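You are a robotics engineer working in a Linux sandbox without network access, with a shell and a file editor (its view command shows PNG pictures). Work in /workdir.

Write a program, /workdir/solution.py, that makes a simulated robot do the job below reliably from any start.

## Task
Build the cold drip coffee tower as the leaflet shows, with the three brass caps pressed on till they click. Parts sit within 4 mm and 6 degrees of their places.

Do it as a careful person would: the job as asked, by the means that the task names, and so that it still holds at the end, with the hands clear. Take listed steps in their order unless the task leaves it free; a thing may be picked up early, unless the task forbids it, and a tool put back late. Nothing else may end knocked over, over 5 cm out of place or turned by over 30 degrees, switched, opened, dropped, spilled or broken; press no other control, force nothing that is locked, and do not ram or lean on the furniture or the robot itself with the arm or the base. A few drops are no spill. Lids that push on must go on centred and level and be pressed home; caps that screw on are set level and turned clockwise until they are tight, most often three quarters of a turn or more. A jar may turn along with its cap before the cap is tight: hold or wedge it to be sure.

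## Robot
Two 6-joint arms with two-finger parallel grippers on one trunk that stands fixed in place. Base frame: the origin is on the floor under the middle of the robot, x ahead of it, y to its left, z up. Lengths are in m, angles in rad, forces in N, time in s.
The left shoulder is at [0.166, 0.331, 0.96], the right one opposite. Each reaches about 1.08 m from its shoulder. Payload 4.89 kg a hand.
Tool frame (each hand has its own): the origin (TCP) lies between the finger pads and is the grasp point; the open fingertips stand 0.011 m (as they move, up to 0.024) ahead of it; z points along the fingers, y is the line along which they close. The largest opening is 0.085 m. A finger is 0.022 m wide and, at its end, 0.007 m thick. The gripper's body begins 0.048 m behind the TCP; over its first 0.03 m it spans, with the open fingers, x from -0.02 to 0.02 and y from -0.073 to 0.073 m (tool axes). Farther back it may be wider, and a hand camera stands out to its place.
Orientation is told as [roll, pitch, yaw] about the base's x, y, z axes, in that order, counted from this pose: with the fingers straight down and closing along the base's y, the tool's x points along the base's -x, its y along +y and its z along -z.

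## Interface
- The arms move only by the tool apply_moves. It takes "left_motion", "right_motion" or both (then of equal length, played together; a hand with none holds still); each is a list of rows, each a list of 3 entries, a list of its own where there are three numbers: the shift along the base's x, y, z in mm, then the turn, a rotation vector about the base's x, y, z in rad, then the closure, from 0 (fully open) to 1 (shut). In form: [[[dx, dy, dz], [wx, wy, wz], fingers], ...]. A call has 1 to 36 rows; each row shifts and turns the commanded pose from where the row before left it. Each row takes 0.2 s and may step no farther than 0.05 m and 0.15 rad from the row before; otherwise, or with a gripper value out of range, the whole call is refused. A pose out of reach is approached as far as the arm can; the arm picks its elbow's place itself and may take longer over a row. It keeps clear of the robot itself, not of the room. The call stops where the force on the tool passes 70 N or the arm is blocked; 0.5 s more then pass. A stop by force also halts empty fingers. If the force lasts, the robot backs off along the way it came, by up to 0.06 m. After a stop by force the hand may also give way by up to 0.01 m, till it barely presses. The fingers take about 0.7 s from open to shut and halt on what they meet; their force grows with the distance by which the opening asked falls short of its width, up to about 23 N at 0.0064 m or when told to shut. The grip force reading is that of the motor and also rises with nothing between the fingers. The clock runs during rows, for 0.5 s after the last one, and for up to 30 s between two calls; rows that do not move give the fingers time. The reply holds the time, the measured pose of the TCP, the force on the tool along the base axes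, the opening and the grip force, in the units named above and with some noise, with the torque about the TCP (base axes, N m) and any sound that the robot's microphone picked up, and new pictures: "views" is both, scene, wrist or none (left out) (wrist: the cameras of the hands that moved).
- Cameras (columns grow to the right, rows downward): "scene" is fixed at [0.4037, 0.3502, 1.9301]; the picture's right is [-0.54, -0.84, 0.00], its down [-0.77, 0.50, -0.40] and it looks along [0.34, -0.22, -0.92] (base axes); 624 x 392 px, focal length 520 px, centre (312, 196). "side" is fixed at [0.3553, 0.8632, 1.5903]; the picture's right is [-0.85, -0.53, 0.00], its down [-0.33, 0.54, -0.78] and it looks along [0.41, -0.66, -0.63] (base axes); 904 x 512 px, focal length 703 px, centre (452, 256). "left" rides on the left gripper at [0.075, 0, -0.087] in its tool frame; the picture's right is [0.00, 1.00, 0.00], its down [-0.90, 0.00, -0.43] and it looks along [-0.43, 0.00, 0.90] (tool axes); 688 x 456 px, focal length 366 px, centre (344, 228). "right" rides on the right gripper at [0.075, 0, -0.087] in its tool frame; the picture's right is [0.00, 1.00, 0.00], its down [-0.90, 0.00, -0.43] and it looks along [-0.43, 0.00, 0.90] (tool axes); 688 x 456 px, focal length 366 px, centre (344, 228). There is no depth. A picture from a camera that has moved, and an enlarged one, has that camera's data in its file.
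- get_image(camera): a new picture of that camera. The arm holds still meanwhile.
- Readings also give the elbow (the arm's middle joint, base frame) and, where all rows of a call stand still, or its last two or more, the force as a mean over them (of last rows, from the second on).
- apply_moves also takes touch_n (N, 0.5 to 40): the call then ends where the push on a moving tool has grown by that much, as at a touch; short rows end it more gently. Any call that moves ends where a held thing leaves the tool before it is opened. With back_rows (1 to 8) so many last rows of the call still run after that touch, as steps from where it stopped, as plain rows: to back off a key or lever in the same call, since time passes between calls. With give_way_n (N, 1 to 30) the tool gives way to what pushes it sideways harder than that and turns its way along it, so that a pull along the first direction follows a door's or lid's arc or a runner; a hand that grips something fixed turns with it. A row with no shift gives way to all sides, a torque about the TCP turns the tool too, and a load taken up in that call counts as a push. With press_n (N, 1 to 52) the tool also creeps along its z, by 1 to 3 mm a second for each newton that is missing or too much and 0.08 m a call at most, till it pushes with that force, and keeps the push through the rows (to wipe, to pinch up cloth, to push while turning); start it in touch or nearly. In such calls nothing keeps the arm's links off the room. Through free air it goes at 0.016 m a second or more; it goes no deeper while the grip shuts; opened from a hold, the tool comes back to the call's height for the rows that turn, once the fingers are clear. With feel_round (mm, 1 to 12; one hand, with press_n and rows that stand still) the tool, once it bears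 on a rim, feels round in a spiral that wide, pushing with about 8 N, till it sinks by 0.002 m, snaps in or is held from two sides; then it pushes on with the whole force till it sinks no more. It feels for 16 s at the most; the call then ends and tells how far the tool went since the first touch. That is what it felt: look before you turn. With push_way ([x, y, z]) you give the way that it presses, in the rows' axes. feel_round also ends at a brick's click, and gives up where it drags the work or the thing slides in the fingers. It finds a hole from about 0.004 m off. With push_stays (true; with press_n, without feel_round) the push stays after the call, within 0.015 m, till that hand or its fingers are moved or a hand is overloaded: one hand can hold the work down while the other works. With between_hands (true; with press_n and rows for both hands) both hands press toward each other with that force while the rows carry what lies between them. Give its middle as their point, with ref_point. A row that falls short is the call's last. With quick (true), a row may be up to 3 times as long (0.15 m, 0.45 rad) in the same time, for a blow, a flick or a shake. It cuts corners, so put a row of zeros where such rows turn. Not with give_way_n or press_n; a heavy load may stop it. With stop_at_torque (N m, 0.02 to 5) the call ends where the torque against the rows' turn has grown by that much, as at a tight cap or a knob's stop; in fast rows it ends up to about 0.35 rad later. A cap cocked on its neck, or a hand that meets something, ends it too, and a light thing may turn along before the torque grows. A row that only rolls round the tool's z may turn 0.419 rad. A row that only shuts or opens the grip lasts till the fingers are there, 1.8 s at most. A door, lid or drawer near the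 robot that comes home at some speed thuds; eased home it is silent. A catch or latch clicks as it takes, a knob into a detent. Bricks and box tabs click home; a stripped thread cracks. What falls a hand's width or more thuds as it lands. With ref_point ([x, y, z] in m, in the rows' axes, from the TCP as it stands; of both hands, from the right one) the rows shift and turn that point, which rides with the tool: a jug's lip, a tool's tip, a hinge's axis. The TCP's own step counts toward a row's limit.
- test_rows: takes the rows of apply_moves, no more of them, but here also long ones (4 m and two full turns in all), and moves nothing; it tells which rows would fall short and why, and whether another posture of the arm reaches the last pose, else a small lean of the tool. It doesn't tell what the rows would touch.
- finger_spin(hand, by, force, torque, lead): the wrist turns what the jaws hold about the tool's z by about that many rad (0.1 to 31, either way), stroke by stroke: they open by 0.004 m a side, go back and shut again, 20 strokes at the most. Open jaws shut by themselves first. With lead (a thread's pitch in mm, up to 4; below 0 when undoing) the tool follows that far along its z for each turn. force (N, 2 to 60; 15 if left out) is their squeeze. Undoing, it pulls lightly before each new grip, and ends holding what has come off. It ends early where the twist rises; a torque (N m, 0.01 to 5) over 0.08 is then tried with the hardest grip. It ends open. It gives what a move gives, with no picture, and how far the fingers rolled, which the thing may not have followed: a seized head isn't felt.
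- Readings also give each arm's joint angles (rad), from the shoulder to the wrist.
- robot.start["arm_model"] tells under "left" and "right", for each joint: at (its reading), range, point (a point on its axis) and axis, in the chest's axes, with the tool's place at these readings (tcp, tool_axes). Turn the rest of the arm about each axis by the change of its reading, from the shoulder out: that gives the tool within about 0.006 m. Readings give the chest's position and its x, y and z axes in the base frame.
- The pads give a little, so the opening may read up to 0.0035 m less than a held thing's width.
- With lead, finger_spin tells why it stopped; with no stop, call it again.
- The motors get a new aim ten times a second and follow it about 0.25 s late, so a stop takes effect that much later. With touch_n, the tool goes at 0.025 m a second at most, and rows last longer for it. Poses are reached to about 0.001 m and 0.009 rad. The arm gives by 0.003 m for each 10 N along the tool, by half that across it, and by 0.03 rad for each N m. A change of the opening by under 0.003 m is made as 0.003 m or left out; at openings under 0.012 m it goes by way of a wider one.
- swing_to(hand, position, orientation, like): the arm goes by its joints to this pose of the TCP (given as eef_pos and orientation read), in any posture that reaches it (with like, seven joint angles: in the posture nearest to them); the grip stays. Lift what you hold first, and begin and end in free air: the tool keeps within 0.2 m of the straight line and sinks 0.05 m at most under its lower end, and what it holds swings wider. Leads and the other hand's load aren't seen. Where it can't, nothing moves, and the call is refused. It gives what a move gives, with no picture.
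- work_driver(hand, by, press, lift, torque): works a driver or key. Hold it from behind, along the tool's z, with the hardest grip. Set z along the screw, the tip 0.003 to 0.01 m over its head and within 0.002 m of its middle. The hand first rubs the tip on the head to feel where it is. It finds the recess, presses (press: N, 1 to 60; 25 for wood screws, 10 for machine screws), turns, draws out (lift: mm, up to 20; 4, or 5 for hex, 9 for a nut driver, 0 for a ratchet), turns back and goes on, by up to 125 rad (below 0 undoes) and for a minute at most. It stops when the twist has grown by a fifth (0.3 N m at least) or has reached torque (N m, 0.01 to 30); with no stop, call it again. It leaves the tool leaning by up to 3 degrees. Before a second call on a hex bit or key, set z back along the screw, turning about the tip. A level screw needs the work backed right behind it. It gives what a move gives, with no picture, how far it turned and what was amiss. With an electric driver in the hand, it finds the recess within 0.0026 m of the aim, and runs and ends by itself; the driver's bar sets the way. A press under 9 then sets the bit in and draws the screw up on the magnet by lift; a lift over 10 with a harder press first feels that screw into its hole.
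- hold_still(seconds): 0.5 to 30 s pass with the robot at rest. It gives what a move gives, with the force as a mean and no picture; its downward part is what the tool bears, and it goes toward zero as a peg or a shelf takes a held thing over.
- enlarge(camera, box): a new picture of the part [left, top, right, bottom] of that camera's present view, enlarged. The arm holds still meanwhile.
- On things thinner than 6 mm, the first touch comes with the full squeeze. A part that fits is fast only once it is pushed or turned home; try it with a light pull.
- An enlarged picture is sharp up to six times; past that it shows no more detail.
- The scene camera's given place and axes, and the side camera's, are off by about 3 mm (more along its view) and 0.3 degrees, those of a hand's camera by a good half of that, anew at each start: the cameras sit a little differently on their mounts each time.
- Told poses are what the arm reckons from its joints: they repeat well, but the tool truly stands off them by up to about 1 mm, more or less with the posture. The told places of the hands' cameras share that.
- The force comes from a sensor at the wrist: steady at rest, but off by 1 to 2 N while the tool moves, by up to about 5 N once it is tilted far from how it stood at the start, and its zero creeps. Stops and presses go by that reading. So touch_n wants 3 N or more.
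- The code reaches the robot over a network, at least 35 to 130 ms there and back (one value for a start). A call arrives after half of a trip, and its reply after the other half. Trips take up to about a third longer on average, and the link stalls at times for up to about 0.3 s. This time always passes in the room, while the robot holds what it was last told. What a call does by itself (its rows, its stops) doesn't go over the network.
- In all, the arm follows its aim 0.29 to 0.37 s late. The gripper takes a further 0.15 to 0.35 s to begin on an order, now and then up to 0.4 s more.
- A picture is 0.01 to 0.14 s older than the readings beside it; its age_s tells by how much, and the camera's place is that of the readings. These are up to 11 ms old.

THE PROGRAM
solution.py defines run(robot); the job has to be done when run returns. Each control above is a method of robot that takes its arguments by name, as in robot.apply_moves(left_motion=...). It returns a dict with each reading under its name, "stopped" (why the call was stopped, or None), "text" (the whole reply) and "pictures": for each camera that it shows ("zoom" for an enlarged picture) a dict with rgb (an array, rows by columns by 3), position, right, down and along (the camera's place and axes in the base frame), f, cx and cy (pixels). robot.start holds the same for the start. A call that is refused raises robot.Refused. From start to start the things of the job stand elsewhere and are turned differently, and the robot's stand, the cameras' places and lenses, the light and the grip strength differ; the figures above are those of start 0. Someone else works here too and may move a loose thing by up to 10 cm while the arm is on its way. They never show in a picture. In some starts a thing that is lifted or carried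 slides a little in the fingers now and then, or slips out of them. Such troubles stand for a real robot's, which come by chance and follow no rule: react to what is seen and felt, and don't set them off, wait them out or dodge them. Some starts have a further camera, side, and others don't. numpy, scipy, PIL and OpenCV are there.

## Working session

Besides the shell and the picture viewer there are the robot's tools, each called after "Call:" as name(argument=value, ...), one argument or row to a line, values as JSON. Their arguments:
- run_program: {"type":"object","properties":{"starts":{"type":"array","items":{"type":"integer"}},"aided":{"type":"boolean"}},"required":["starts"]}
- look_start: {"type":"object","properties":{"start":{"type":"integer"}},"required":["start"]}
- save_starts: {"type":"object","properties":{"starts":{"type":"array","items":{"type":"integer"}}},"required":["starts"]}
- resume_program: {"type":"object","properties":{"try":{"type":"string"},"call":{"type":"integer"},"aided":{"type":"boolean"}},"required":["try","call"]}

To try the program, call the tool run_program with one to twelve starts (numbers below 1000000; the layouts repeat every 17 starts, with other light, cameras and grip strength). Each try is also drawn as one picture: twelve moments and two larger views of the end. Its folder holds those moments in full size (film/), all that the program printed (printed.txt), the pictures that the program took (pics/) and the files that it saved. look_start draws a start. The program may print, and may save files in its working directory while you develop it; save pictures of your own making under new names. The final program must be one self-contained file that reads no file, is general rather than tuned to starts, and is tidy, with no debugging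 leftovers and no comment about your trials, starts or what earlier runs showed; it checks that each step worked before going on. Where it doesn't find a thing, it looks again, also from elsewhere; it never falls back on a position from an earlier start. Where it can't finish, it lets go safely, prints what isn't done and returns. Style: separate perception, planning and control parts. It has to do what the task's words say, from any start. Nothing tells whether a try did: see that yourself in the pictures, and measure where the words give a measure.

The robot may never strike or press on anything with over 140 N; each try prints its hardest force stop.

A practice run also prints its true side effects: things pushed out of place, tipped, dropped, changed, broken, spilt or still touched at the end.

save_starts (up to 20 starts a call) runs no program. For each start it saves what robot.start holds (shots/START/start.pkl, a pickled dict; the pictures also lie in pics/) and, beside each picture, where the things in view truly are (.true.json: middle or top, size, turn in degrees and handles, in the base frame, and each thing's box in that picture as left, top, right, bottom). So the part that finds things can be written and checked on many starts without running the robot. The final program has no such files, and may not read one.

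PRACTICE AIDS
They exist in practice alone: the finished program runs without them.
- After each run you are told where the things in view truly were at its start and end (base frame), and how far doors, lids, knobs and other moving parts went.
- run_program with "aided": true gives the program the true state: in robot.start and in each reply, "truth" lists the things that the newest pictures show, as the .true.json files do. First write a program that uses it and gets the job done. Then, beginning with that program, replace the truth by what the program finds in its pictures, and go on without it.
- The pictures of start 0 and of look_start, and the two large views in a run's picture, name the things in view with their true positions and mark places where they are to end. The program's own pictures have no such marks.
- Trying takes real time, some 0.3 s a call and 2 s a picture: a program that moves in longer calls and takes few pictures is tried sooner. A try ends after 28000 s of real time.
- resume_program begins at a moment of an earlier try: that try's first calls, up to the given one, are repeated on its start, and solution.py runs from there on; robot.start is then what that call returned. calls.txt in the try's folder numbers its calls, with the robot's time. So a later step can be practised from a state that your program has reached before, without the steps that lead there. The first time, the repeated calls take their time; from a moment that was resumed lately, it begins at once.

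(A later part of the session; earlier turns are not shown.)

```bash
cd /workdir && ls -la . src dev && cat src/a_geometry.py src/b_shapes.py
```

```text
.:
total 40
drwxr-xr-x  8 agent agent 4096 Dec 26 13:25 .
drwxr-xr-x 22 root  root  4096 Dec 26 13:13 ..
drwxr-xr-x  2 agent agent 4096 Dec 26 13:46 dev
drwxr-xr-x  2 agent agent 4096 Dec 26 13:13 pics
drwxr-xr-x 16 agent agent 4096 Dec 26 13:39 runs
drwxr-xr-x 59 agent agent 4096 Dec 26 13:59 shots
-rw-r--r--  1 agent agent 3785 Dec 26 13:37 solution.py
drwxr-xr-x  2 agent agent 4096 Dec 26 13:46 src
drwxr-xr-x  3 agent agent 4096 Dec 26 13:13 start0

dev:
total 72
drwxr-xr-x 2 agent agent  4096 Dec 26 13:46 .
drwxr-xr-x 8 agent agent  4096 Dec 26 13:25 ..
-rw-r--r-- 1 agent agent   314 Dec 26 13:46 build.py
-rw-r--r-- 1 agent agent  1164 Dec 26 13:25 e1.py
-rw-r--r-- 1 agent agent  1422 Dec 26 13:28 e2.py
-rw-r--r-- 1 agent agent  1841 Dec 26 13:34 e3.py
-rw-r--r-- 1 agent agent  1272 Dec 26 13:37 e4.py
-rw-r--r-- 1 agent agent  2513 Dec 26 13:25 lib0.py
-rw-r--r-- 1 agent agent   777 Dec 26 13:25 mont.py
-rw-r--r-- 1 agent agent  2060 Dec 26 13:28 rect.py
-rw-r--r-- 1 agent agent 24816 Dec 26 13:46 sol.py
-rw-r--r-- 1 agent agent   693 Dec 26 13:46 viz.py

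src:
total 40
drwxr-xr-x 2 agent agent  4096 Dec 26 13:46 .
drwxr-xr-x 8 agent agent  4096 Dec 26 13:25 ..
-rw-r--r-- 1 agent agent  2440 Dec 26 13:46 a_geometry.py
-rw-r--r-- 1 agent agent  9283 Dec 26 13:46 b_shapes.py
-rw-r--r-- 1 agent agent  2575 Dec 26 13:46 c_robot_model.py
-rw-r--r-- 1 agent agent 10518 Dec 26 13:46 d_perception.py
"""Builds the cold drip coffee tower with two arms.

The parts of this file: geometry, the kit's shapes, the world model, perception,
planning, control and the job itself.  Lengths are in metres, tables of shapes
in millimetres, and poses are 4 x 4 matrices in the robot's base frame.
"""
import itertools
from dataclasses import dataclass, field

import cv2
import numpy as np
from scipy import ndimage
from scipy.spatial.transform import Rotation

# ============================================================================
# Geometry
# ============================================================================

MM = 0.001
DEG = np.pi / 180
X, Y, Z = np.eye(3)
HANDS = ("left", "right")


def frame(position=(0, 0, 0), rotation=np.eye(3)):
    pose = np.eye(4)
    pose[:3, :3], pose[:3, 3] = rotation, position
    return pose


def turn(vector):
    """The pose that turns about the origin by a rotation vector."""
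    return frame(rotation=Rotation.from_rotvec(vector).as_matrix())


def upright(position, yaw=0.0):
    return frame(position) @ turn(Z * yaw)


def inverse(pose):
    return np.linalg.inv(pose)


def carry(pose, points):
    return np.asarray(points) @ pose[:3, :3].T + pose[:3, 3]


def shifted(pose, shift):
    return frame(shift) @ pose


def twisted(pose, twist, pivot):
    """The pose after a shift twist[:3] and a turn twist[3:] about the pivot."""
    return frame(pivot + twist[:3]) @ turn(twist[3:]) @ frame(-pivot) @ pose


def turn_between(first, second):
    return Rotation.from_matrix(second[:3, :3] @ first[:3, :3].T).as_rotvec()


def blend(first, second, share):
    twist = np.r_[second[:3, 3] - first[:3, 3], turn_between(first, second)]
    return twisted(first, share * twist, first[:3, 3])


def norm(vectors):
    return np.sqrt(np.sum(np.square(vectors), axis=-1))


def unit(vectors):
    return vectors / np.maximum(norm(vectors), 1e-12)[..., None]


def yaw_of(pose):
    return np.arctan2(pose[1, 0], pose[0, 0])


def lean_of(pose):
    return np.arccos(np.clip(pose[2, 2], -1, 1))


def circle(radius, height, count):
    angles = (np.arange(count) + 0.5) * 2 * np.pi / count
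    return np.c_[radius * np.cos(angles), radius * np.sin(angles), np.full(count, height)]


def grid(*axes):
    return np.stack(np.meshgrid(*axes, indexing="ij"), -1).reshape(-1, len(axes))


def steps(reach, step):
    count = int(round(reach / step))
    return np.arange(-count, count + 1) * step


# ============================================================================
# The kit's shapes
# ============================================================================

def ring_edge(radius, height):
    """Points and tangents along a level circle."""
    points = circle(radius, height, int(np.clip(radius / (0.5 * MM), 10, 48)))
    return points, unit(np.cross(Z, points))


def line_edge(start, end):
    """Points and tangents along a straight edge."""
    start, end = np.asarray(start, float), np.asarray(end, float)
    count = int(np.clip(norm(end - start) / (2 * MM), 1, 24))
    shares = (np.arange(count)[:, None] + 0.5) / count
    return start + shares * (end - start), np.tile(unit(end - start), (count, 1))


class Lathe:
    """A solid of revolution, given by its closed (radius, height) profile."""

    CELL, BORDER = 0.25 * MM, 8 * MM

    def __init__(self, profile, at=(0, 0, 0), glass=False, trust=1.0):
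        self.profile = np.array(profile, float) * MM
        self.at, self.glass, self.trust = np.array(at) * MM, glass, trust
        (_, low), (wide, high) = self.profile.min(0), self.profile.max(0)
        self.corners = self.at + [[-wide, -wide, low], [wide, wide, high]]
        self.origin = np.array([0, low - self.BORDER])
        self.extent = np.array([wide + self.BORDER, high + self.BORDER]) - self.origin
        columns, rows = np.ceil(self.extent / self.CELL).astype(int) + 1
        solid = np.zeros((rows, columns), np.uint8)
        cv2.fillPoly(solid, [np.round((self.profile - self.origin) / self.CELL).astype(np.int32)], 1)
        self.field = self.CELL * (ndimage.distance_transform_edt(1 - solid)
                                  - np.maximum(ndimage.distance_transform_edt(solid) - 1, 0))

    def distance(self, points):
        points = points - self.at
        plane = np.stack([np.hypot(points[:, 0], points[:, 1]), points[:, 2]], -1) - self.origin
        inside = np.clip(plane, 0, self.extent)
        cell = np.round(inside / self.CELL).astype(int)
        return self.field[cell[:, 1], cell[:, 0]] + norm(plane - inside)

    def edges(self, eye):
        """The creases, and the sides' outlines as seen from the eye."""
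        eye = eye - self.at
        away, bearing = max(np.hypot(eye[0], eye[1]), 1e-6), np.arctan2(eye[1], eye[0])
        runs = unit(np.roll(self.profile, -1, 0) - self.profile)
        for k, ((r0, z0), (r1, z1)) in enumerate(zip(self.profile, np.roll(self.profile, -1, 0))):
            if r0 > 0 and runs[k] @ runs[k - 1] < np.cos(33 * DEG):
                yield ring_edge(r0, z0)
            if runs[k, 1] > 0.05 and r0 + r1 > 0:
                cosine = (r0 + runs[k, 0] / runs[k, 1] * (eye[2] - z0)) / away
                if abs(cosine) < 1:
                    for angle in (bearing - np.arccos(cosine), bearing + np.arccos(cosine)):
                        out = np.array([np.cos(angle), np.sin(angle), 0])
                        yield line_edge(r0 * out + z0 * Z, r1 * out + z1 * Z)


class Block:
    """A box that stands on the point `at`, with upright (x, y, radius) holes."""

    glass = False

    def __init__(self, size, at=(0, 0, 0), holes=(), trust=1.0):
        self.half = np.array(size) * MM / 2
        self.at = np.array(at) * MM + self.half[2] * Z
        self.holes = np.array(holes, float).reshape(-1, 3) * MM
        self.trust = trust
        self.corners = self.at + [-self.half, self.half]

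    def distance(self, points):
        points = points - self.at
        over = np.abs(points) - self.half
        distance = norm(np.maximum(over, 0)) + np.minimum(over.max(1), 0)
        for x, y, radius in self.holes:
            within = radius - np.hypot(points[:, 0] - x, points[:, 1] - y)
            distance = np.where((within > 0) & (distance > 0), np.hypot(within, distance),
                                np.maximum(distance, within))
        return distance

    def edges(self, eye):
        square = np.array([[1, 1, 1], [-1, 1, 1], [-1, -1, 1], [1, -1, 1]]) * self.half
        for start, end in zip(square, np.roll(square, 1, 0)):
            yield line_edge(start, end)
            yield line_edge(start * [1, 1, -1], end * [1, 1, -1])
        for x, y, radius in self.holes:
            points, tangents = ring_edge(radius, self.half[2])
            yield points + [x, y, 0], tangents


class Shape:
    """A union of solids in the frame of a thing, whose origin is its foot."""

    def __init__(self, *solids):
        self.solids = solids
        corners = np.vstack([solid.corners for solid in solids])
        self.low, self.high = corners.min(0), corners.max(0)
        self.middle, self.radius = (self.low + self.high) / 2, norm(self.high - self.low) / 2

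    def distance(self, points, within, opaque=False):
        """Signed distances of the points, cut off at `within`."""
        distance = np.full(len(points), float(within))
        for solid in self.solids:
            if not (opaque and solid.glass):
                near = np.all((points > solid.corners[0] - within) & (points < solid.corners[1] + within), 1)
                distance[near] = np.minimum(distance[near], solid.distance(points[near]))
        return distance

    def outline(self, eye):
        """Points, tangents and weights of the edges that a camera at the eye may see."""
        edges = [(points + solid.at, tangents, np.full(len(points), solid.trust))
                 for solid in self.solids if solid.trust for points, tangents in solid.edges(eye)]
        return [np.concatenate(column) for column in zip(*edges)]


def pin(length, chamfer, at):
    return Lathe([(0, 0), (5, 0), (5, length - chamfer), (5 - chamfer, length), (0, length)], at)


def post(length):
    body = [(0, 17), (6, 17), (6, 0), (11.5, 0), (11.5, 20), (10.3, 23), (11.5, 26), (11.5, length - 26),
            (10.3, length - 23), (11.5, length - 20), (11.5, length), (0, length)]
    return Shape(Lathe(body), pin(27, 2, (0, 0, length)))


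def band(inner, outer, low, high):
    return Lathe([(inner, low), (outer, low), (outer, high), (inner, high)])


def glass(profile):
    return Lathe(profile, glass=True, trust=0.35)


PINS = [(-70.5, -67), (70.5, -67), (0, 73.5)]
RACK_TOP = 66
RACK_SLOTS = {"globe": -115, "chamber": -15, "funnel": 70, "needle": 130}

SHAPES = {
    "base": Shape(Block((196, 196, 20), trust=0.25), band(38, 42, 20, 24),
                  *[pin(15, 1.5, (x, y, 20)) for x, y in PINS]),
    "plate": Shape(Block((180, 180, 12), holes=[(0, 0, 28.7)] + [(x, y, 6) for x, y in PINS])),
    "long post": post(135),
    "short post": post(105),
    "carafe": Shape(glass([(0, 0), (34, 0), (36, 2), (36, 36), (26.3, 64), (26.3, 82), (23.7, 82),
                           (23.7, 64), (33.4, 36), (33.4, 3), (0, 3)]), band(26, 27, 66, 77)),
    "funnel": Shape(Lathe([(3, 0), (5, 0), (6, 8), (22.5, 20), (22.5, 26), (28, 26), (28, 40), (25.6, 40),
                           (25.6, 28), (20, 27), (20, 21), (3, 9)])),
    "chamber": Shape(glass([(2.5, 0), (4.5, 0), (6, 9), (27.5, 21), (27.5, 80), (25, 80), (25, 22), (2.5, 10)]),
                     band(27.5, 34, 45, 50)),
    "sieve": Shape(Lathe([(0, 0), (22, 0), (23.6, 5), (23.6, 50), (28, 50), (28, 62), (22, 62), (22, 4), (0, 4)])),
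    "spreader": Shape(Lathe([(0, 0), (18.5, 0), (20.3, 2), (20.3, 7), (27, 7), (27, 10), (7, 10), (8, 23),
                             (6, 25), (0, 25)])),
    "cap": Shape(Lathe([(0, 18), (6, 18), (6, 0), (13, 0), (13, 3.5), (12, 4.5), (13, 6), (13, 17), (11.3, 24),
                        (6.5, 29), (0, 31)])),
    "globe": Shape(glass([(3, 0), (5, 0), (6, 9), (27, 21), (27, 40), (41, 56), (46, 76), (41, 94), (26.5, 108),
                          (26.5, 122), (24.5, 122), (24.5, 107), (39, 93), (44, 76), (39, 57), (25, 41),
                          (25, 22), (3, 10)]), band(27, 34, 34, 38)),
    "stopper": Shape(Lathe([(4, 0), (21.5, 0), (23.6, 2.5), (23.6, 7), (29, 7), (29, 18), (28, 19), (5.8, 19),
                            (4, 16)])),
    "needle": Shape(Lathe([(0, 0), (1, 0), (3, 6), (3, 104), (10, 104), (10, 118), (8, 120), (0, 120)])),
    "rack": Shape(Block((76, 320, 10), (0, 0, RACK_TOP - 10), holes=[(0, -115, 28.7), (0, -15, 28.7), (0, 70, 23.7)]),
                  Block((76, 8, RACK_TOP - 10), (0, -156, 0), trust=0.3),
                  Block((76, 8, RACK_TOP - 10), (0, 156, 0), trust=0.3),
                  Lathe([(4, RACK_TOP), (10, RACK_TOP), (10, 105), (4, 105)], (0, 130, 0))),
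}


@dataclass(eq=False)
class Thing:
    kind: str
    pose: np.ndarray
    placed: bool = False

    @property
    def shape(self):
        return SHAPES[self.kind]

    @property
    def position(self):
        return self.pose[:3, 3]

    @property
    def middle(self):
        return carry(self.pose, self.shape.middle)


def distance_to(things, points, within, opaque=False):
    """The signed distance of each point from the nearest thing, cut off at `within`."""
    distance = np.full(len(points), float(within))
    for thing in things:
        near = np.flatnonzero(norm(points - thing.middle) < thing.shape.radius + within)
        if len(near):
            local = carry(inverse(thing.pose), points[near])
            distance[near] = np.minimum(distance[near], thing.shape.distance(local, within, opaque))
    return distance
```

```bash
cd /workdir && cat src/c_robot_model.py src/d_perception.py
```

```text
# ============================================================================
# The robot's shape and kinematics
# ============================================================================

FULL_OPENING = 0.0852
FINGERS_DOWN = np.diag([-1.0, 1.0, -1.0])
CAMERA_PITCH = 25.49 * DEG
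# The hand camera in the tool frame; its axes are the picture's right, its down and the view.
CAMERA_MOUNT = frame((0.075, 0, -0.087), np.array([
    [0, -np.cos(CAMERA_PITCH), -np.sin(CAMERA_PITCH)], [1, 0, 0],
    [0, -np.sin(CAMERA_PITCH), np.cos(CAMERA_PITCH)]]))


def fingertip(opening):
    """How far the fingertips stand ahead of the TCP."""
    return np.sqrt(0.05715 ** 2 - (opening / 2 - 0.0055) ** 2) - 0.0325


def hand_balls(opening):
    """Balls (x, y, z, radius) that fill the hand, in the tool frame; the pads' come first."""
    half, tip = opening / 2 / MM, fingertip(opening) / MM
    pads = [(x, half + 3.7, tip - back, 3.7) for x in (-7.3, -2.4, 2.4, 7.3) for back in (3.7, 9, 15, 22, 29, 35)]
    links = [(x, half + 9, tip - back, 5) for x in (-3.5, 3.5) for back in (10, 18, 26, 34)]
    elbow = np.array([np.interp(half, (0, 12, 28, 43), (56, 59, 63, 64)),
                      np.interp(half, (0, 12, 28, 43), (-64, -69, -78, -87))])
    knuckle, heel = np.array([half + 25, tip - 49]), np.array([half + 8, tip - 44])
    for x in (-8, 8):
        links += [(x, *(knuckle + share * (elbow - knuckle)), 7.5) for share in np.linspace(0, 1, 5)]
        links += [(x, *(heel + knuckle) / 2, 7.5)]
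        links += [(1.5 * x, *(heel + share * ([13, -78] - heel)), 7.5) for share in np.linspace(0, 0.75, 4)]
    body = [(x, y, -59, 11) for x in (-9, 9) for y in (-13, 0, 13)]
    body += [(0, y, -80, 21) for y in (-24, 0, 24)] + [(0, y, -82, 13) for y in (-48, 48)]
    body += [(x, y, -112, 15) for x, y, _ in circle(25, 0, 8)]
    body += [(0, 0, z, 42) for z in (-140, -170, -200, -230, -255, -274)]
    body += [(x, y, z, 10) for x in (-36, -46) for y in (-7, 7) for z in (-90, -102, -114)]
    body += [(79, 0, -100, 23), (58, 0, -112, 11), (45, 0, -119, 11)]
    mirrored = [[(x, side * y, z, r) for side in (1, -1) for x, y, z, r in balls] for balls in (pads, links)]
    return np.array(mirrored[0] + mirrored[1] + body) * MM


PAD_BALLS = 48


def placed_balls(poses, balls):
    """The balls at each of the poses: an array of poses by balls by (x, y, z, radius)."""
    centres = balls[:, :3] @ poses[:, :3, :3].transpose(0, 2, 1) + poses[:, None, :3, 3]
    return np.concatenate([centres, np.broadcast_to(balls[:, 3:], centres.shape[:2] + (1,))], -1)


# ============================================================================
# Perception
# ============================================================================

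class View:
    """A picture and the camera that took it."""

    def __init__(self, picture, camera, blockers=np.zeros((0, 4))):
        self.rgb = np.asarray(picture["rgb"])
        self.focal, self.centre = picture["f"], np.array([picture["cx"], picture["cy"]])
        self.size = np.array(self.rgb.shape[1::-1])
        self.camera, self.eye, self.blockers = camera, camera[:3, 3], blockers
        self.gradients = {}

    def project(self, points):
        """Pixels (from the picture's corner) and depths of points."""
        local = (points - self.eye) @ self.camera[:3, :3]
        depth = np.maximum(local[..., 2], 1e-3)
        return self.centre + self.focal * local[..., :2] / depth[..., None], depth

    def pixel_size(self, point):
        return self.project(point)[1] / self.focal

    def frames(self, pixels, border=3):
        return np.all((pixels > border) & (pixels < self.size - border), -1)

    def pixel_motion(self, points, motions):
        """How the pixels of points move with their motions (points by motions by 3)."""
        pixels, depth = self.project(points)
        local = motions @ self.camera[:3, :3]
        sideways = local[..., :2] - ((pixels - self.centre) / self.focal)[:, None] * local[..., 2:]
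        return sideways * (self.focal / depth)[:, None, None]

    def behind_robot(self, points):
        rays, centres = points - self.eye, self.blockers[:, :3] - self.eye
        along = unit(rays) @ centres.T
        hit = np.sum(centres ** 2, 1) - along ** 2 < (self.blockers[:, 3] + 1.5 * MM) ** 2
        return np.any(hit & (along > 0) & (along < norm(rays)[:, None]), 1)

    def sees(self, points, things):
        """Which points lie in the picture with nothing opaque before them."""
        seen = self.frames(self.project(points)[0]) & ~self.behind_robot(points)
        marks = np.r_[1:8, 8:60:2.5, 60:300:5] * MM
        rays = self.eye - points[seen]
        probes = points[seen, None] + unit(rays)[:, None] * np.minimum(marks, norm(rays)[:, None])[..., None]
        inside = distance_to(things, probes.reshape(-1, 3), 1 * MM, opaque=True) < -0.3 * MM
        seen[seen] = ~inside.reshape(-1, len(marks)).any(1)
        return seen

    def contrast(self, pixels, normals, detail):
        """Squared contrast across and along edges through the pixels, at a scale of `detail` pixels."""
        shrink = 2 ** max(int(np.log2(max(detail, 1))), 0)
        if shrink not in self.gradients:
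            image = cv2.resize(self.rgb.astype(np.float32), None, fx=1 / shrink, fy=1 / shrink,
                               interpolation=cv2.INTER_AREA)
            image = np.log(cv2.GaussianBlur(image, (0, 0), 0.8) + 30)
            grey = image.mean(2, keepdims=True)
            image = np.concatenate([grey, 1.2 * cv2.GaussianBlur(image - grey, (0, 0), 0.6)], 2)
            dx, dy = (cv2.Scharr(image, -1, *order, scale=1 / 32) for order in ((1, 0), (0, 1)))
            self.gradients[shrink] = np.dstack([(dx * dx).sum(2), (dx * dy).sum(2), (dy * dy).sum(2)])
        where = (pixels / shrink - 0.5).astype(np.float32)
        xx, xy, yy = np.moveaxis(cv2.remap(self.gradients[shrink], where, None, cv2.INTER_LINEAR), -1, 0)
        nx, ny = normals[:, :1], normals[:, 1:]
        across = xx * nx * nx + 2 * xy * nx * ny + yy * ny * ny
        return across, xx + yy - across


FAINT_EDGE = 0.022


@dataclass
class Freedom:
    """How a pose may be wrong: twists of one standard deviation about a pivot."""
    twists: np.ndarray
    pivot: np.ndarray

    @classmethod
    def about(cls, pose, shifts, turns=(0, 0, 0)):
        """Shifts (mm) along and turns (degrees) about the axes of a pose."""
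        axes, none = pose[:3, :3].T, np.zeros((3, 3))
        twists = np.block([[axes * np.c_[shifts] * MM, none], [none, axes * np.c_[turns] * DEG]])
        return cls(twists[norm(twists) > 0], pose[:3, 3].copy())

    def motions(self, points):
        return self.twists[:, :3] + np.cross(self.twists[:, 3:], (points - self.pivot)[:, None])

    def apply(self, pose, amounts):
        return twisted(pose, amounts @ self.twists, self.pivot)


@dataclass
class Fit:
    pose: np.ndarray
    support: float = 0.0
    seen: float = 0.0


class EdgeFitter:
    """Finds the pose at which a shape's edges lie on the edges in some views."""

    def __init__(self, kind, views, others=()):
        self.kind, self.views, self.others = kind, views, list(others)

    def edges(self, pose):
        """For each view, the visible edge points, their tangents and weights, in the thing's frame."""
        result = []
        for view in self.views:
            points, tangents, weights = SHAPES[self.kind].outline(carry(inverse(pose), view.eye))
            seen = view.sees(carry(pose, points), self.others + [Thing(self.kind, pose)])
            if seen.sum() >= 8:
                result.append((view, points[seen], tangents[seen], weights[seen]))
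        return result

    @staticmethod
    def in_picture(view, pose, points, tangents):
        points = carry(pose, points)
        along = unit(view.pixel_motion(points, (tangents @ pose[:3, :3].T)[:, None])[:, 0])
        return (points, *view.project(points), along[:, ::-1] * [1, -1])

    def search(self, pose, freedom, amounts, detail):
        """The best of the poses that the rows of amounts stand for, and its score."""
        scores, total = np.zeros(len(amounts)), 1e-9
        for view, points, tangents, weights in self.edges(pose):
            points, pixels, depth, normals = self.in_picture(view, pose, points, tangents)
            moved = pixels[:, None] + amounts @ view.pixel_motion(points, freedom.motions(points))
            across, along = view.contrast(moved, normals, detail * view.focal / np.median(depth))
            scores += weights @ (np.maximum(across - 3 * along, 0) / (across + along + (2 * FAINT_EDGE) ** 2))
            total += weights.sum()
        scores = scores / total - 0.004 * np.sum(amounts ** 2, 1)
        return amounts[scores.argmax()], scores.max()

    def measure(self, view, pose, points, tangents, reach):
        """The offsets (m) from model edges to the picture's nearest edges, and how clear those are."""
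        points, pixels, depth, normals = self.in_picture(view, pose, points, tangents)
        scale = view.focal / np.median(depth)
        detail = max(reach * scale / 4, 1.0)
        spread = max(reach * scale, 2.0)
        offsets = np.linspace(-1.5, 1.5, 19) * spread
        across, along = view.contrast(pixels[:, None] + normals[:, None] * offsets[:, None], normals, detail)
        strength = np.sqrt(np.maximum(across, 0))
        clear = np.maximum(across - 2 * along, 0) / (across + along + FAINT_EDGE ** 2)
        peak = (strength[:, 1:-1] >= strength[:, :-2]) & (strength[:, 1:-1] > strength[:, 2:])
        merit = peak * (clear * strength ** 0.25)[:, 1:-1] * np.exp(-(offsets[1:-1] / spread) ** 2)
        rows, best = np.arange(len(points)), merit.argmax(1) + 1
        before, top, after = (strength[rows, best + k] for k in (-1, 0, 1))
        fine = np.clip(0.5 * (after - before) / np.maximum(2 * top - before - after, 1e-9), -1, 1)
        offset = (offsets[best] + fine * (offsets[1] - offsets[0])) * depth / view.focal
        return points, normals * (depth / view.focal)[:, None], offset, clear[rows, best] * peak.any(1), spread / scale

    def refine(self, start, freedom, amounts, reaches):
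        fit = Fit(freedom.apply(start, amounts))
        for reach in reaches:
            edges = self.edges(fit.pose)
            for _ in range(3):
                matrix, pull, found, total = np.eye(len(amounts)), -amounts, 0.0, 0.0
                for view, points, tangents, weights in edges:
                    points, normals, offset, clear, spread = self.measure(view, fit.pose, points, tangents, reach)
                    slopes = np.einsum("nkj,nj->nk", view.pixel_motion(points, freedom.motions(points)), normals)
                    near = 1 / (1 + (2.5 * offset / spread) ** 2)
                    noise = np.hypot(0.15 * MM, spread / 4) ** 2 * max(len(points) / 40, 1)
                    weighted = slopes.T * (weights * clear * near / noise)
                    matrix, pull = matrix + weighted @ slopes, pull + weighted @ offset
                    found += weights @ (np.minimum(clear / 0.4, 1) * (np.abs(offset) < 0.6 * spread))
                    total += weights.sum()
                amounts = amounts + np.linalg.solve(matrix, pull)
                fit = Fit(freedom.apply(start, amounts), found / max(total, 1), total)
        return fit

    def fit(self, pose, freedom, searched=2, step=1.0 * MM, span=2.5):
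        """Searches the first twists over `span` deviations, then refines all of them."""
        lever = np.r_[1, 1, 1, [SHAPES[self.kind].radius * 0.7] * 3]
        ranges = [steps(span, min(step / size, span)) if k < searched else [0.0]
                  for k, size in enumerate(norm(freedom.twists * lever))]
        amounts, _ = self.search(pose, freedom, grid(*ranges), step)
        return self.refine(pose, freedom, amounts, [1.5 * step, 0.9 * MM, 0.5 * MM])


class PadEdges:
    """The straight edges of the open finger pads, as the hand's camera sees them."""

    LINES = [((11, 43.7, -25), (11, 43.7, 5)), ((11, 50, -25), (11, 50, 5)), ((-11, 42.6, -20), (-11, 42.6, 5)),
             ((-6, 42.6, 11), (6, 42.6, 11)), ((10, 43.5, 9), (10, 49, 9)), ((11, 44, -26.5), (11, 49.5, -26.5))]
    at, glass, trust = np.zeros(3), True, 1.0
    corners = np.array([[-11, -50, -27], [11, 50, 11]]) * MM

    def edges(self, eye):
        for (start, end), side in itertools.product(self.LINES, (1, -1)):
            start, end = (np.array(point) * [1, side, 1] * MM for point in (start, end))
            for share in (0, 1 / 3, 2 / 3):
                yield line_edge(start + share * (end - start), start + (share + 1 / 3) * (end - start))


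SHAPES["pads"] = Shape(PadEdges())


def calibrate_mount(pictures):
    """Where a hand's camera truly sits in the tool frame, from its pictures of the open fingers."""
    views = [View(picture, CAMERA_MOUNT) for picture in pictures]
    freedom = Freedom.about(CAMERA_MOUNT, (2, 2, 2.5), (0.15, 0.15, 0.15))
    fit = EdgeFitter("pads", views).fit(np.eye(4), freedom, searched=3, step=0.6 * MM)
    return inverse(fit.pose) @ CAMERA_MOUNT, fit.support
```

```bash
cd /workdir && cat dev/lib0.py dev/viz.py dev/build.py dev/rect.py dev/mont.py
```

```text
import numpy as np
from scipy.spatial.transform import Rotation as Rot
R0=np.diag([-1.,1,-1])
M=np.diag([1.,-1,1])
LO=np.array([-2.967,-1.658,0.035,-1.152,-2.967,-3.054]); HI=np.array([2.967,1.955,2.862,4.765,2.967,3.054])
def ik(hand,p,R):
    p=np.array(p,float)
    if hand=='left': p=M@p; R=M@R@M
    z=R[:,2]; w=p-0.242*z-np.array([0.06,-0.42,0.96])
    q1=np.arctan2(w[1],w[0])-np.arcsin(0.134/np.hypot(w[0],w[1]))
    u=np.array([np.cos(q1),np.sin(q1),0]); n=np.array([-u[1],u[0],0])
    q6=np.arccos(z@n); a=np.arctan2(z@u,z[2])%(2*np.pi)-np.pi/2
    d=np.sin(a)*u+np.cos(a)*np.array([0,0,1.])
    r=w@u-0.1*np.sin(a); h=w[2]-0.1*np.cos(a)
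    c=(r*r+h*h-0.425**2-0.392**2)/(2*0.425*0.392)
    if abs(c)>1: return None
    q4=np.arccos(c); q2=np.arctan2(r,h)-np.arctan2(0.392*np.sin(q4),0.425+0.392*c)
    q5=q2+q4+np.pi/2-a
    x0=-d; y0=np.cross(z,x0); q7=np.arctan2(R[:,0]@y0,R[:,0]@x0)
    return np.array([q1,q2,q4,q5,q6,q7])
def pose(r,hand):
    return np.array(r[hand+'_eef_pos']),Rot.from_euler('xyz',r[hand+'_orientation']).as_matrix()@R0
def ori(az,tilt,flip=False):
    R=Rot.from_euler('z',az).as_matrix()@Rot.from_euler('y',-tilt).as_matrix()@R0
    return R@np.diag([-1.,-1,1]) if flip else R
CAM=np.array([0.075,0,-0.087]); ALONG=np.array([-0.431,0,0.9023])
def view_pose(target,dist,az,tilt,flip=False,up=0.2):
    R=ori(az,tilt,flip)
    d=Rot.from_euler('y',up).apply(ALONG)
    return np.array(target)-R@(d*dist)-R@CAM,R
class Dev:
    def __init__(s,robot):
        s.robot=robot; s.r=robot.start; s.g={'left':0,'right':0}
    def move(s,hand,p,R,g=None,step=0.04,**kw):
        if g is not None: s.g[hand]=g
        p0,Ra=pose(s.r,hand); d=np.array(p)-p0; w=Rot.from_matrix(R@Ra.T).as_rotvec()
        n=int(max(np.linalg.norm(d)/step,np.linalg.norm(w)/0.12))+1
        rows=[[list(d/n*1000),list(w/n),s.g[hand]]]*n+[[[0,0,0],[0,0,0],s.g[hand]]]
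        while rows:
            s.r=s.robot.apply_moves(**{hand+'_motion':rows[:36]},**kw); rows=rows[36:]
            if s.r['stopped']: print('STOP',s.r['stopped']); break
        pp,_=pose(s.r,hand)
        if np.linalg.norm(pp-p)>0.003: print('short',hand,p,pp)
        return s.r
    def zoom(s,hand,pt,size):
        p,R=pose(s.r,hand); c=p+R@CAM; v=np.array(pt)-c
        al=R@ALONG; rt=R[:,1]; dn=np.cross(al,rt); z=v@al
        u=344+365.5*(v@rt)/z; w=228+365.5*(v@dn)/z; h=max(365.5*size/z/2,38); k=h*688/456
        return s.robot.enlarge(camera=hand,box=[int(max(0,u-k)),int(max(0,w-h)),int(min(688,u+k)),int(min(456,w+h))])
from sol import *
from rect import save
def draw(view,kind,pose,others=(),pad=25,size=420,im=None):
    """crop round a thing with its model edges"""
    e=EdgeFitter(kind,[view],others).edges(pose)
    if not e: return np.zeros((size,size,3),np.uint8)
    px=view.project(carry(pose,e[0][1]))[0]
    c=(px.max(0)+px.min(0))/2; h=(px.max(0)-px.min(0)).max()/2*1.15+3; s=size/2/h
    A=np.array([[s,0,size/2-s*(c[0]-0.5)-0.5],[0,s,size/2-s*(c[1]-0.5)-0.5]])
    out=cv2.warpAffine(view.rgb,A,(size,size),flags=cv2.INTER_CUBIC); out=(255*(out/255.)**0.75).astype(np.uint8)
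    for p in (px-c)*s+size/2-0.5: cv2.circle(out,(int(p[0]*8),int(p[1]*8)),8,(0,255,255),-1,cv2.LINE_AA,3)
    return out
import glob,sys
src=''.join(open(f).read() for f in sorted(glob.glob('/workdir/src/*.py')))
open('/workdir/dev/sol.py','w').write(src)
extra=''.join('\n\n'+open(f).read() for f in sys.argv[1:])
open('/workdir/solution.py','w').write(src.rstrip('\n')+'\n'+extra) if (len(sys.argv)>1 or 'def run(' in src) else None
import json,numpy as np,cv2
def load(f):
    c=json.load(open(f[:-4]+'.json')); c={k:(np.array(v) if isinstance(v,list) else v) for k,v in c.items()}
    c['rgb']=cv2.imread(f)[:,:,::-1].copy(); return c
def proj(c,P):
    v=P-c['position']; z=v@c['along']
    return np.stack([c['cx']+c['f']*(v@c['right'])/z,c['cy']+c['f']*(v@c['down'])/z],-1)
def rect(c,o,a,b,ar,br,s=6,grid=10,gain=1.3,label=''):
    """plane o + u*a + v*b, ranges in mm, s px per mm; v is up"""
    u=np.arange(ar[0],ar[1],1/s); v=np.arange(br[1],br[0],-1/s)
    P=np.array(o)+u[None,:,None]*np.array(a)/1000+v[:,None,None]*np.array(b)/1000
    q=proj(c,P).astype(np.float32)-0.5
    im=cv2.remap(c['rgb'],q[...,0],q[...,1],cv2.INTER_CUBIC)
    im=(255*(im/255.)**(1/gain)).astype(np.uint8); ov=im.copy()
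    for x in range(int(np.ceil(ar[0]/grid))*grid,int(ar[1])+1,grid):
        X=int(round((x-ar[0])*s)); cv2.line(ov,(X,0),(X,im.shape[0]),(0,255,255),1)
    for y in range(int(np.ceil(br[0]/grid))*grid,int(br[1])+1,grid):
        Y=int(round((br[1]-y)*s)); cv2.line(ov,(0,Y),(im.shape[1],Y),(0,255,255),1)
    im=cv2.addWeighted(im,0.72,ov,0.28,0)
    for x in range(int(np.ceil(ar[0]/grid))*grid,int(ar[1])+1,grid):
        cv2.putText(im,str(x),(int((x-ar[0])*s)+1,10),0,0.35,(255,255,0),1)
    for y in range(int(np.ceil(br[0]/grid))*grid,int(br[1])+1,grid):
        cv2.putText(im,str(y),(0,int((br[1]-y)*s)-1),0,0.35,(255,255,0),1)
    if label: cv2.putText(im,label,(25,25),0,0.5,(255,80,80),1)
    return im
def side(c,xy,z0,w,h,s=6,lo=-5,**k):
    d=np.array([xy[0],xy[1],0])-c['position']; d[2]=0; d/=np.linalg.norm(d)
    return rect(c,[xy[0],xy[1],z0],[d[1],-d[0],0],[0,0,1],(-w,w),(lo,h),s,**k)
def save(ims,out,cols=None):
    cols=cols or len(ims); rows=[]
    for i in range(0,len(ims),cols):
        r=ims[i:i+cols]; H=max(x.shape[0] for x in r)
        rows.append(np.hstack([np.pad(x,((0,H-x.shape[0]),(0,4),(0,0))) for x in r]))
    W=max(r.shape[1] for r in rows)
    cv2.imwrite(out,np.vstack([np.pad(r,((0,4),(0,W-r.shape[1]),(0,0))) for r in rows])[:,:,::-1])
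import sys,glob
from PIL import Image, ImageDraw
def mont(files,out,cols=3,scale=1.0,gain=1.0):
    ims=[Image.open(f).convert('RGB') for f in files]
    w=int(max(i.size[0] for i in ims)*scale); h=int(max(i.size[1] for i in ims)*scale)
    W=Image.new('RGB',(w*min(cols,len(ims)),h*((len(ims)+cols-1)//cols)))
    for k,(i,f) in enumerate(zip(ims,files)):
        i=i.resize((int(i.size[0]*scale),int(i.size[1]*scale)),Image.LANCZOS)
        if gain!=1: i=i.point(lambda v:min(255,int(255*(v/255)**(1/gain))))
        ImageDraw.Draw(i).text((3,3),f.split('/')[-1],fill=(255,255,0))
        W.paste(i,((k%cols)*w,(k//cols)*h))
    W.save(out)
if __name__=='__main__':
    out,cols,scale=sys.argv[1],int(sys.argv[2]),float(sys.argv[3])
    mont(sys.argv[4:],out,cols,scale,1.3)
```

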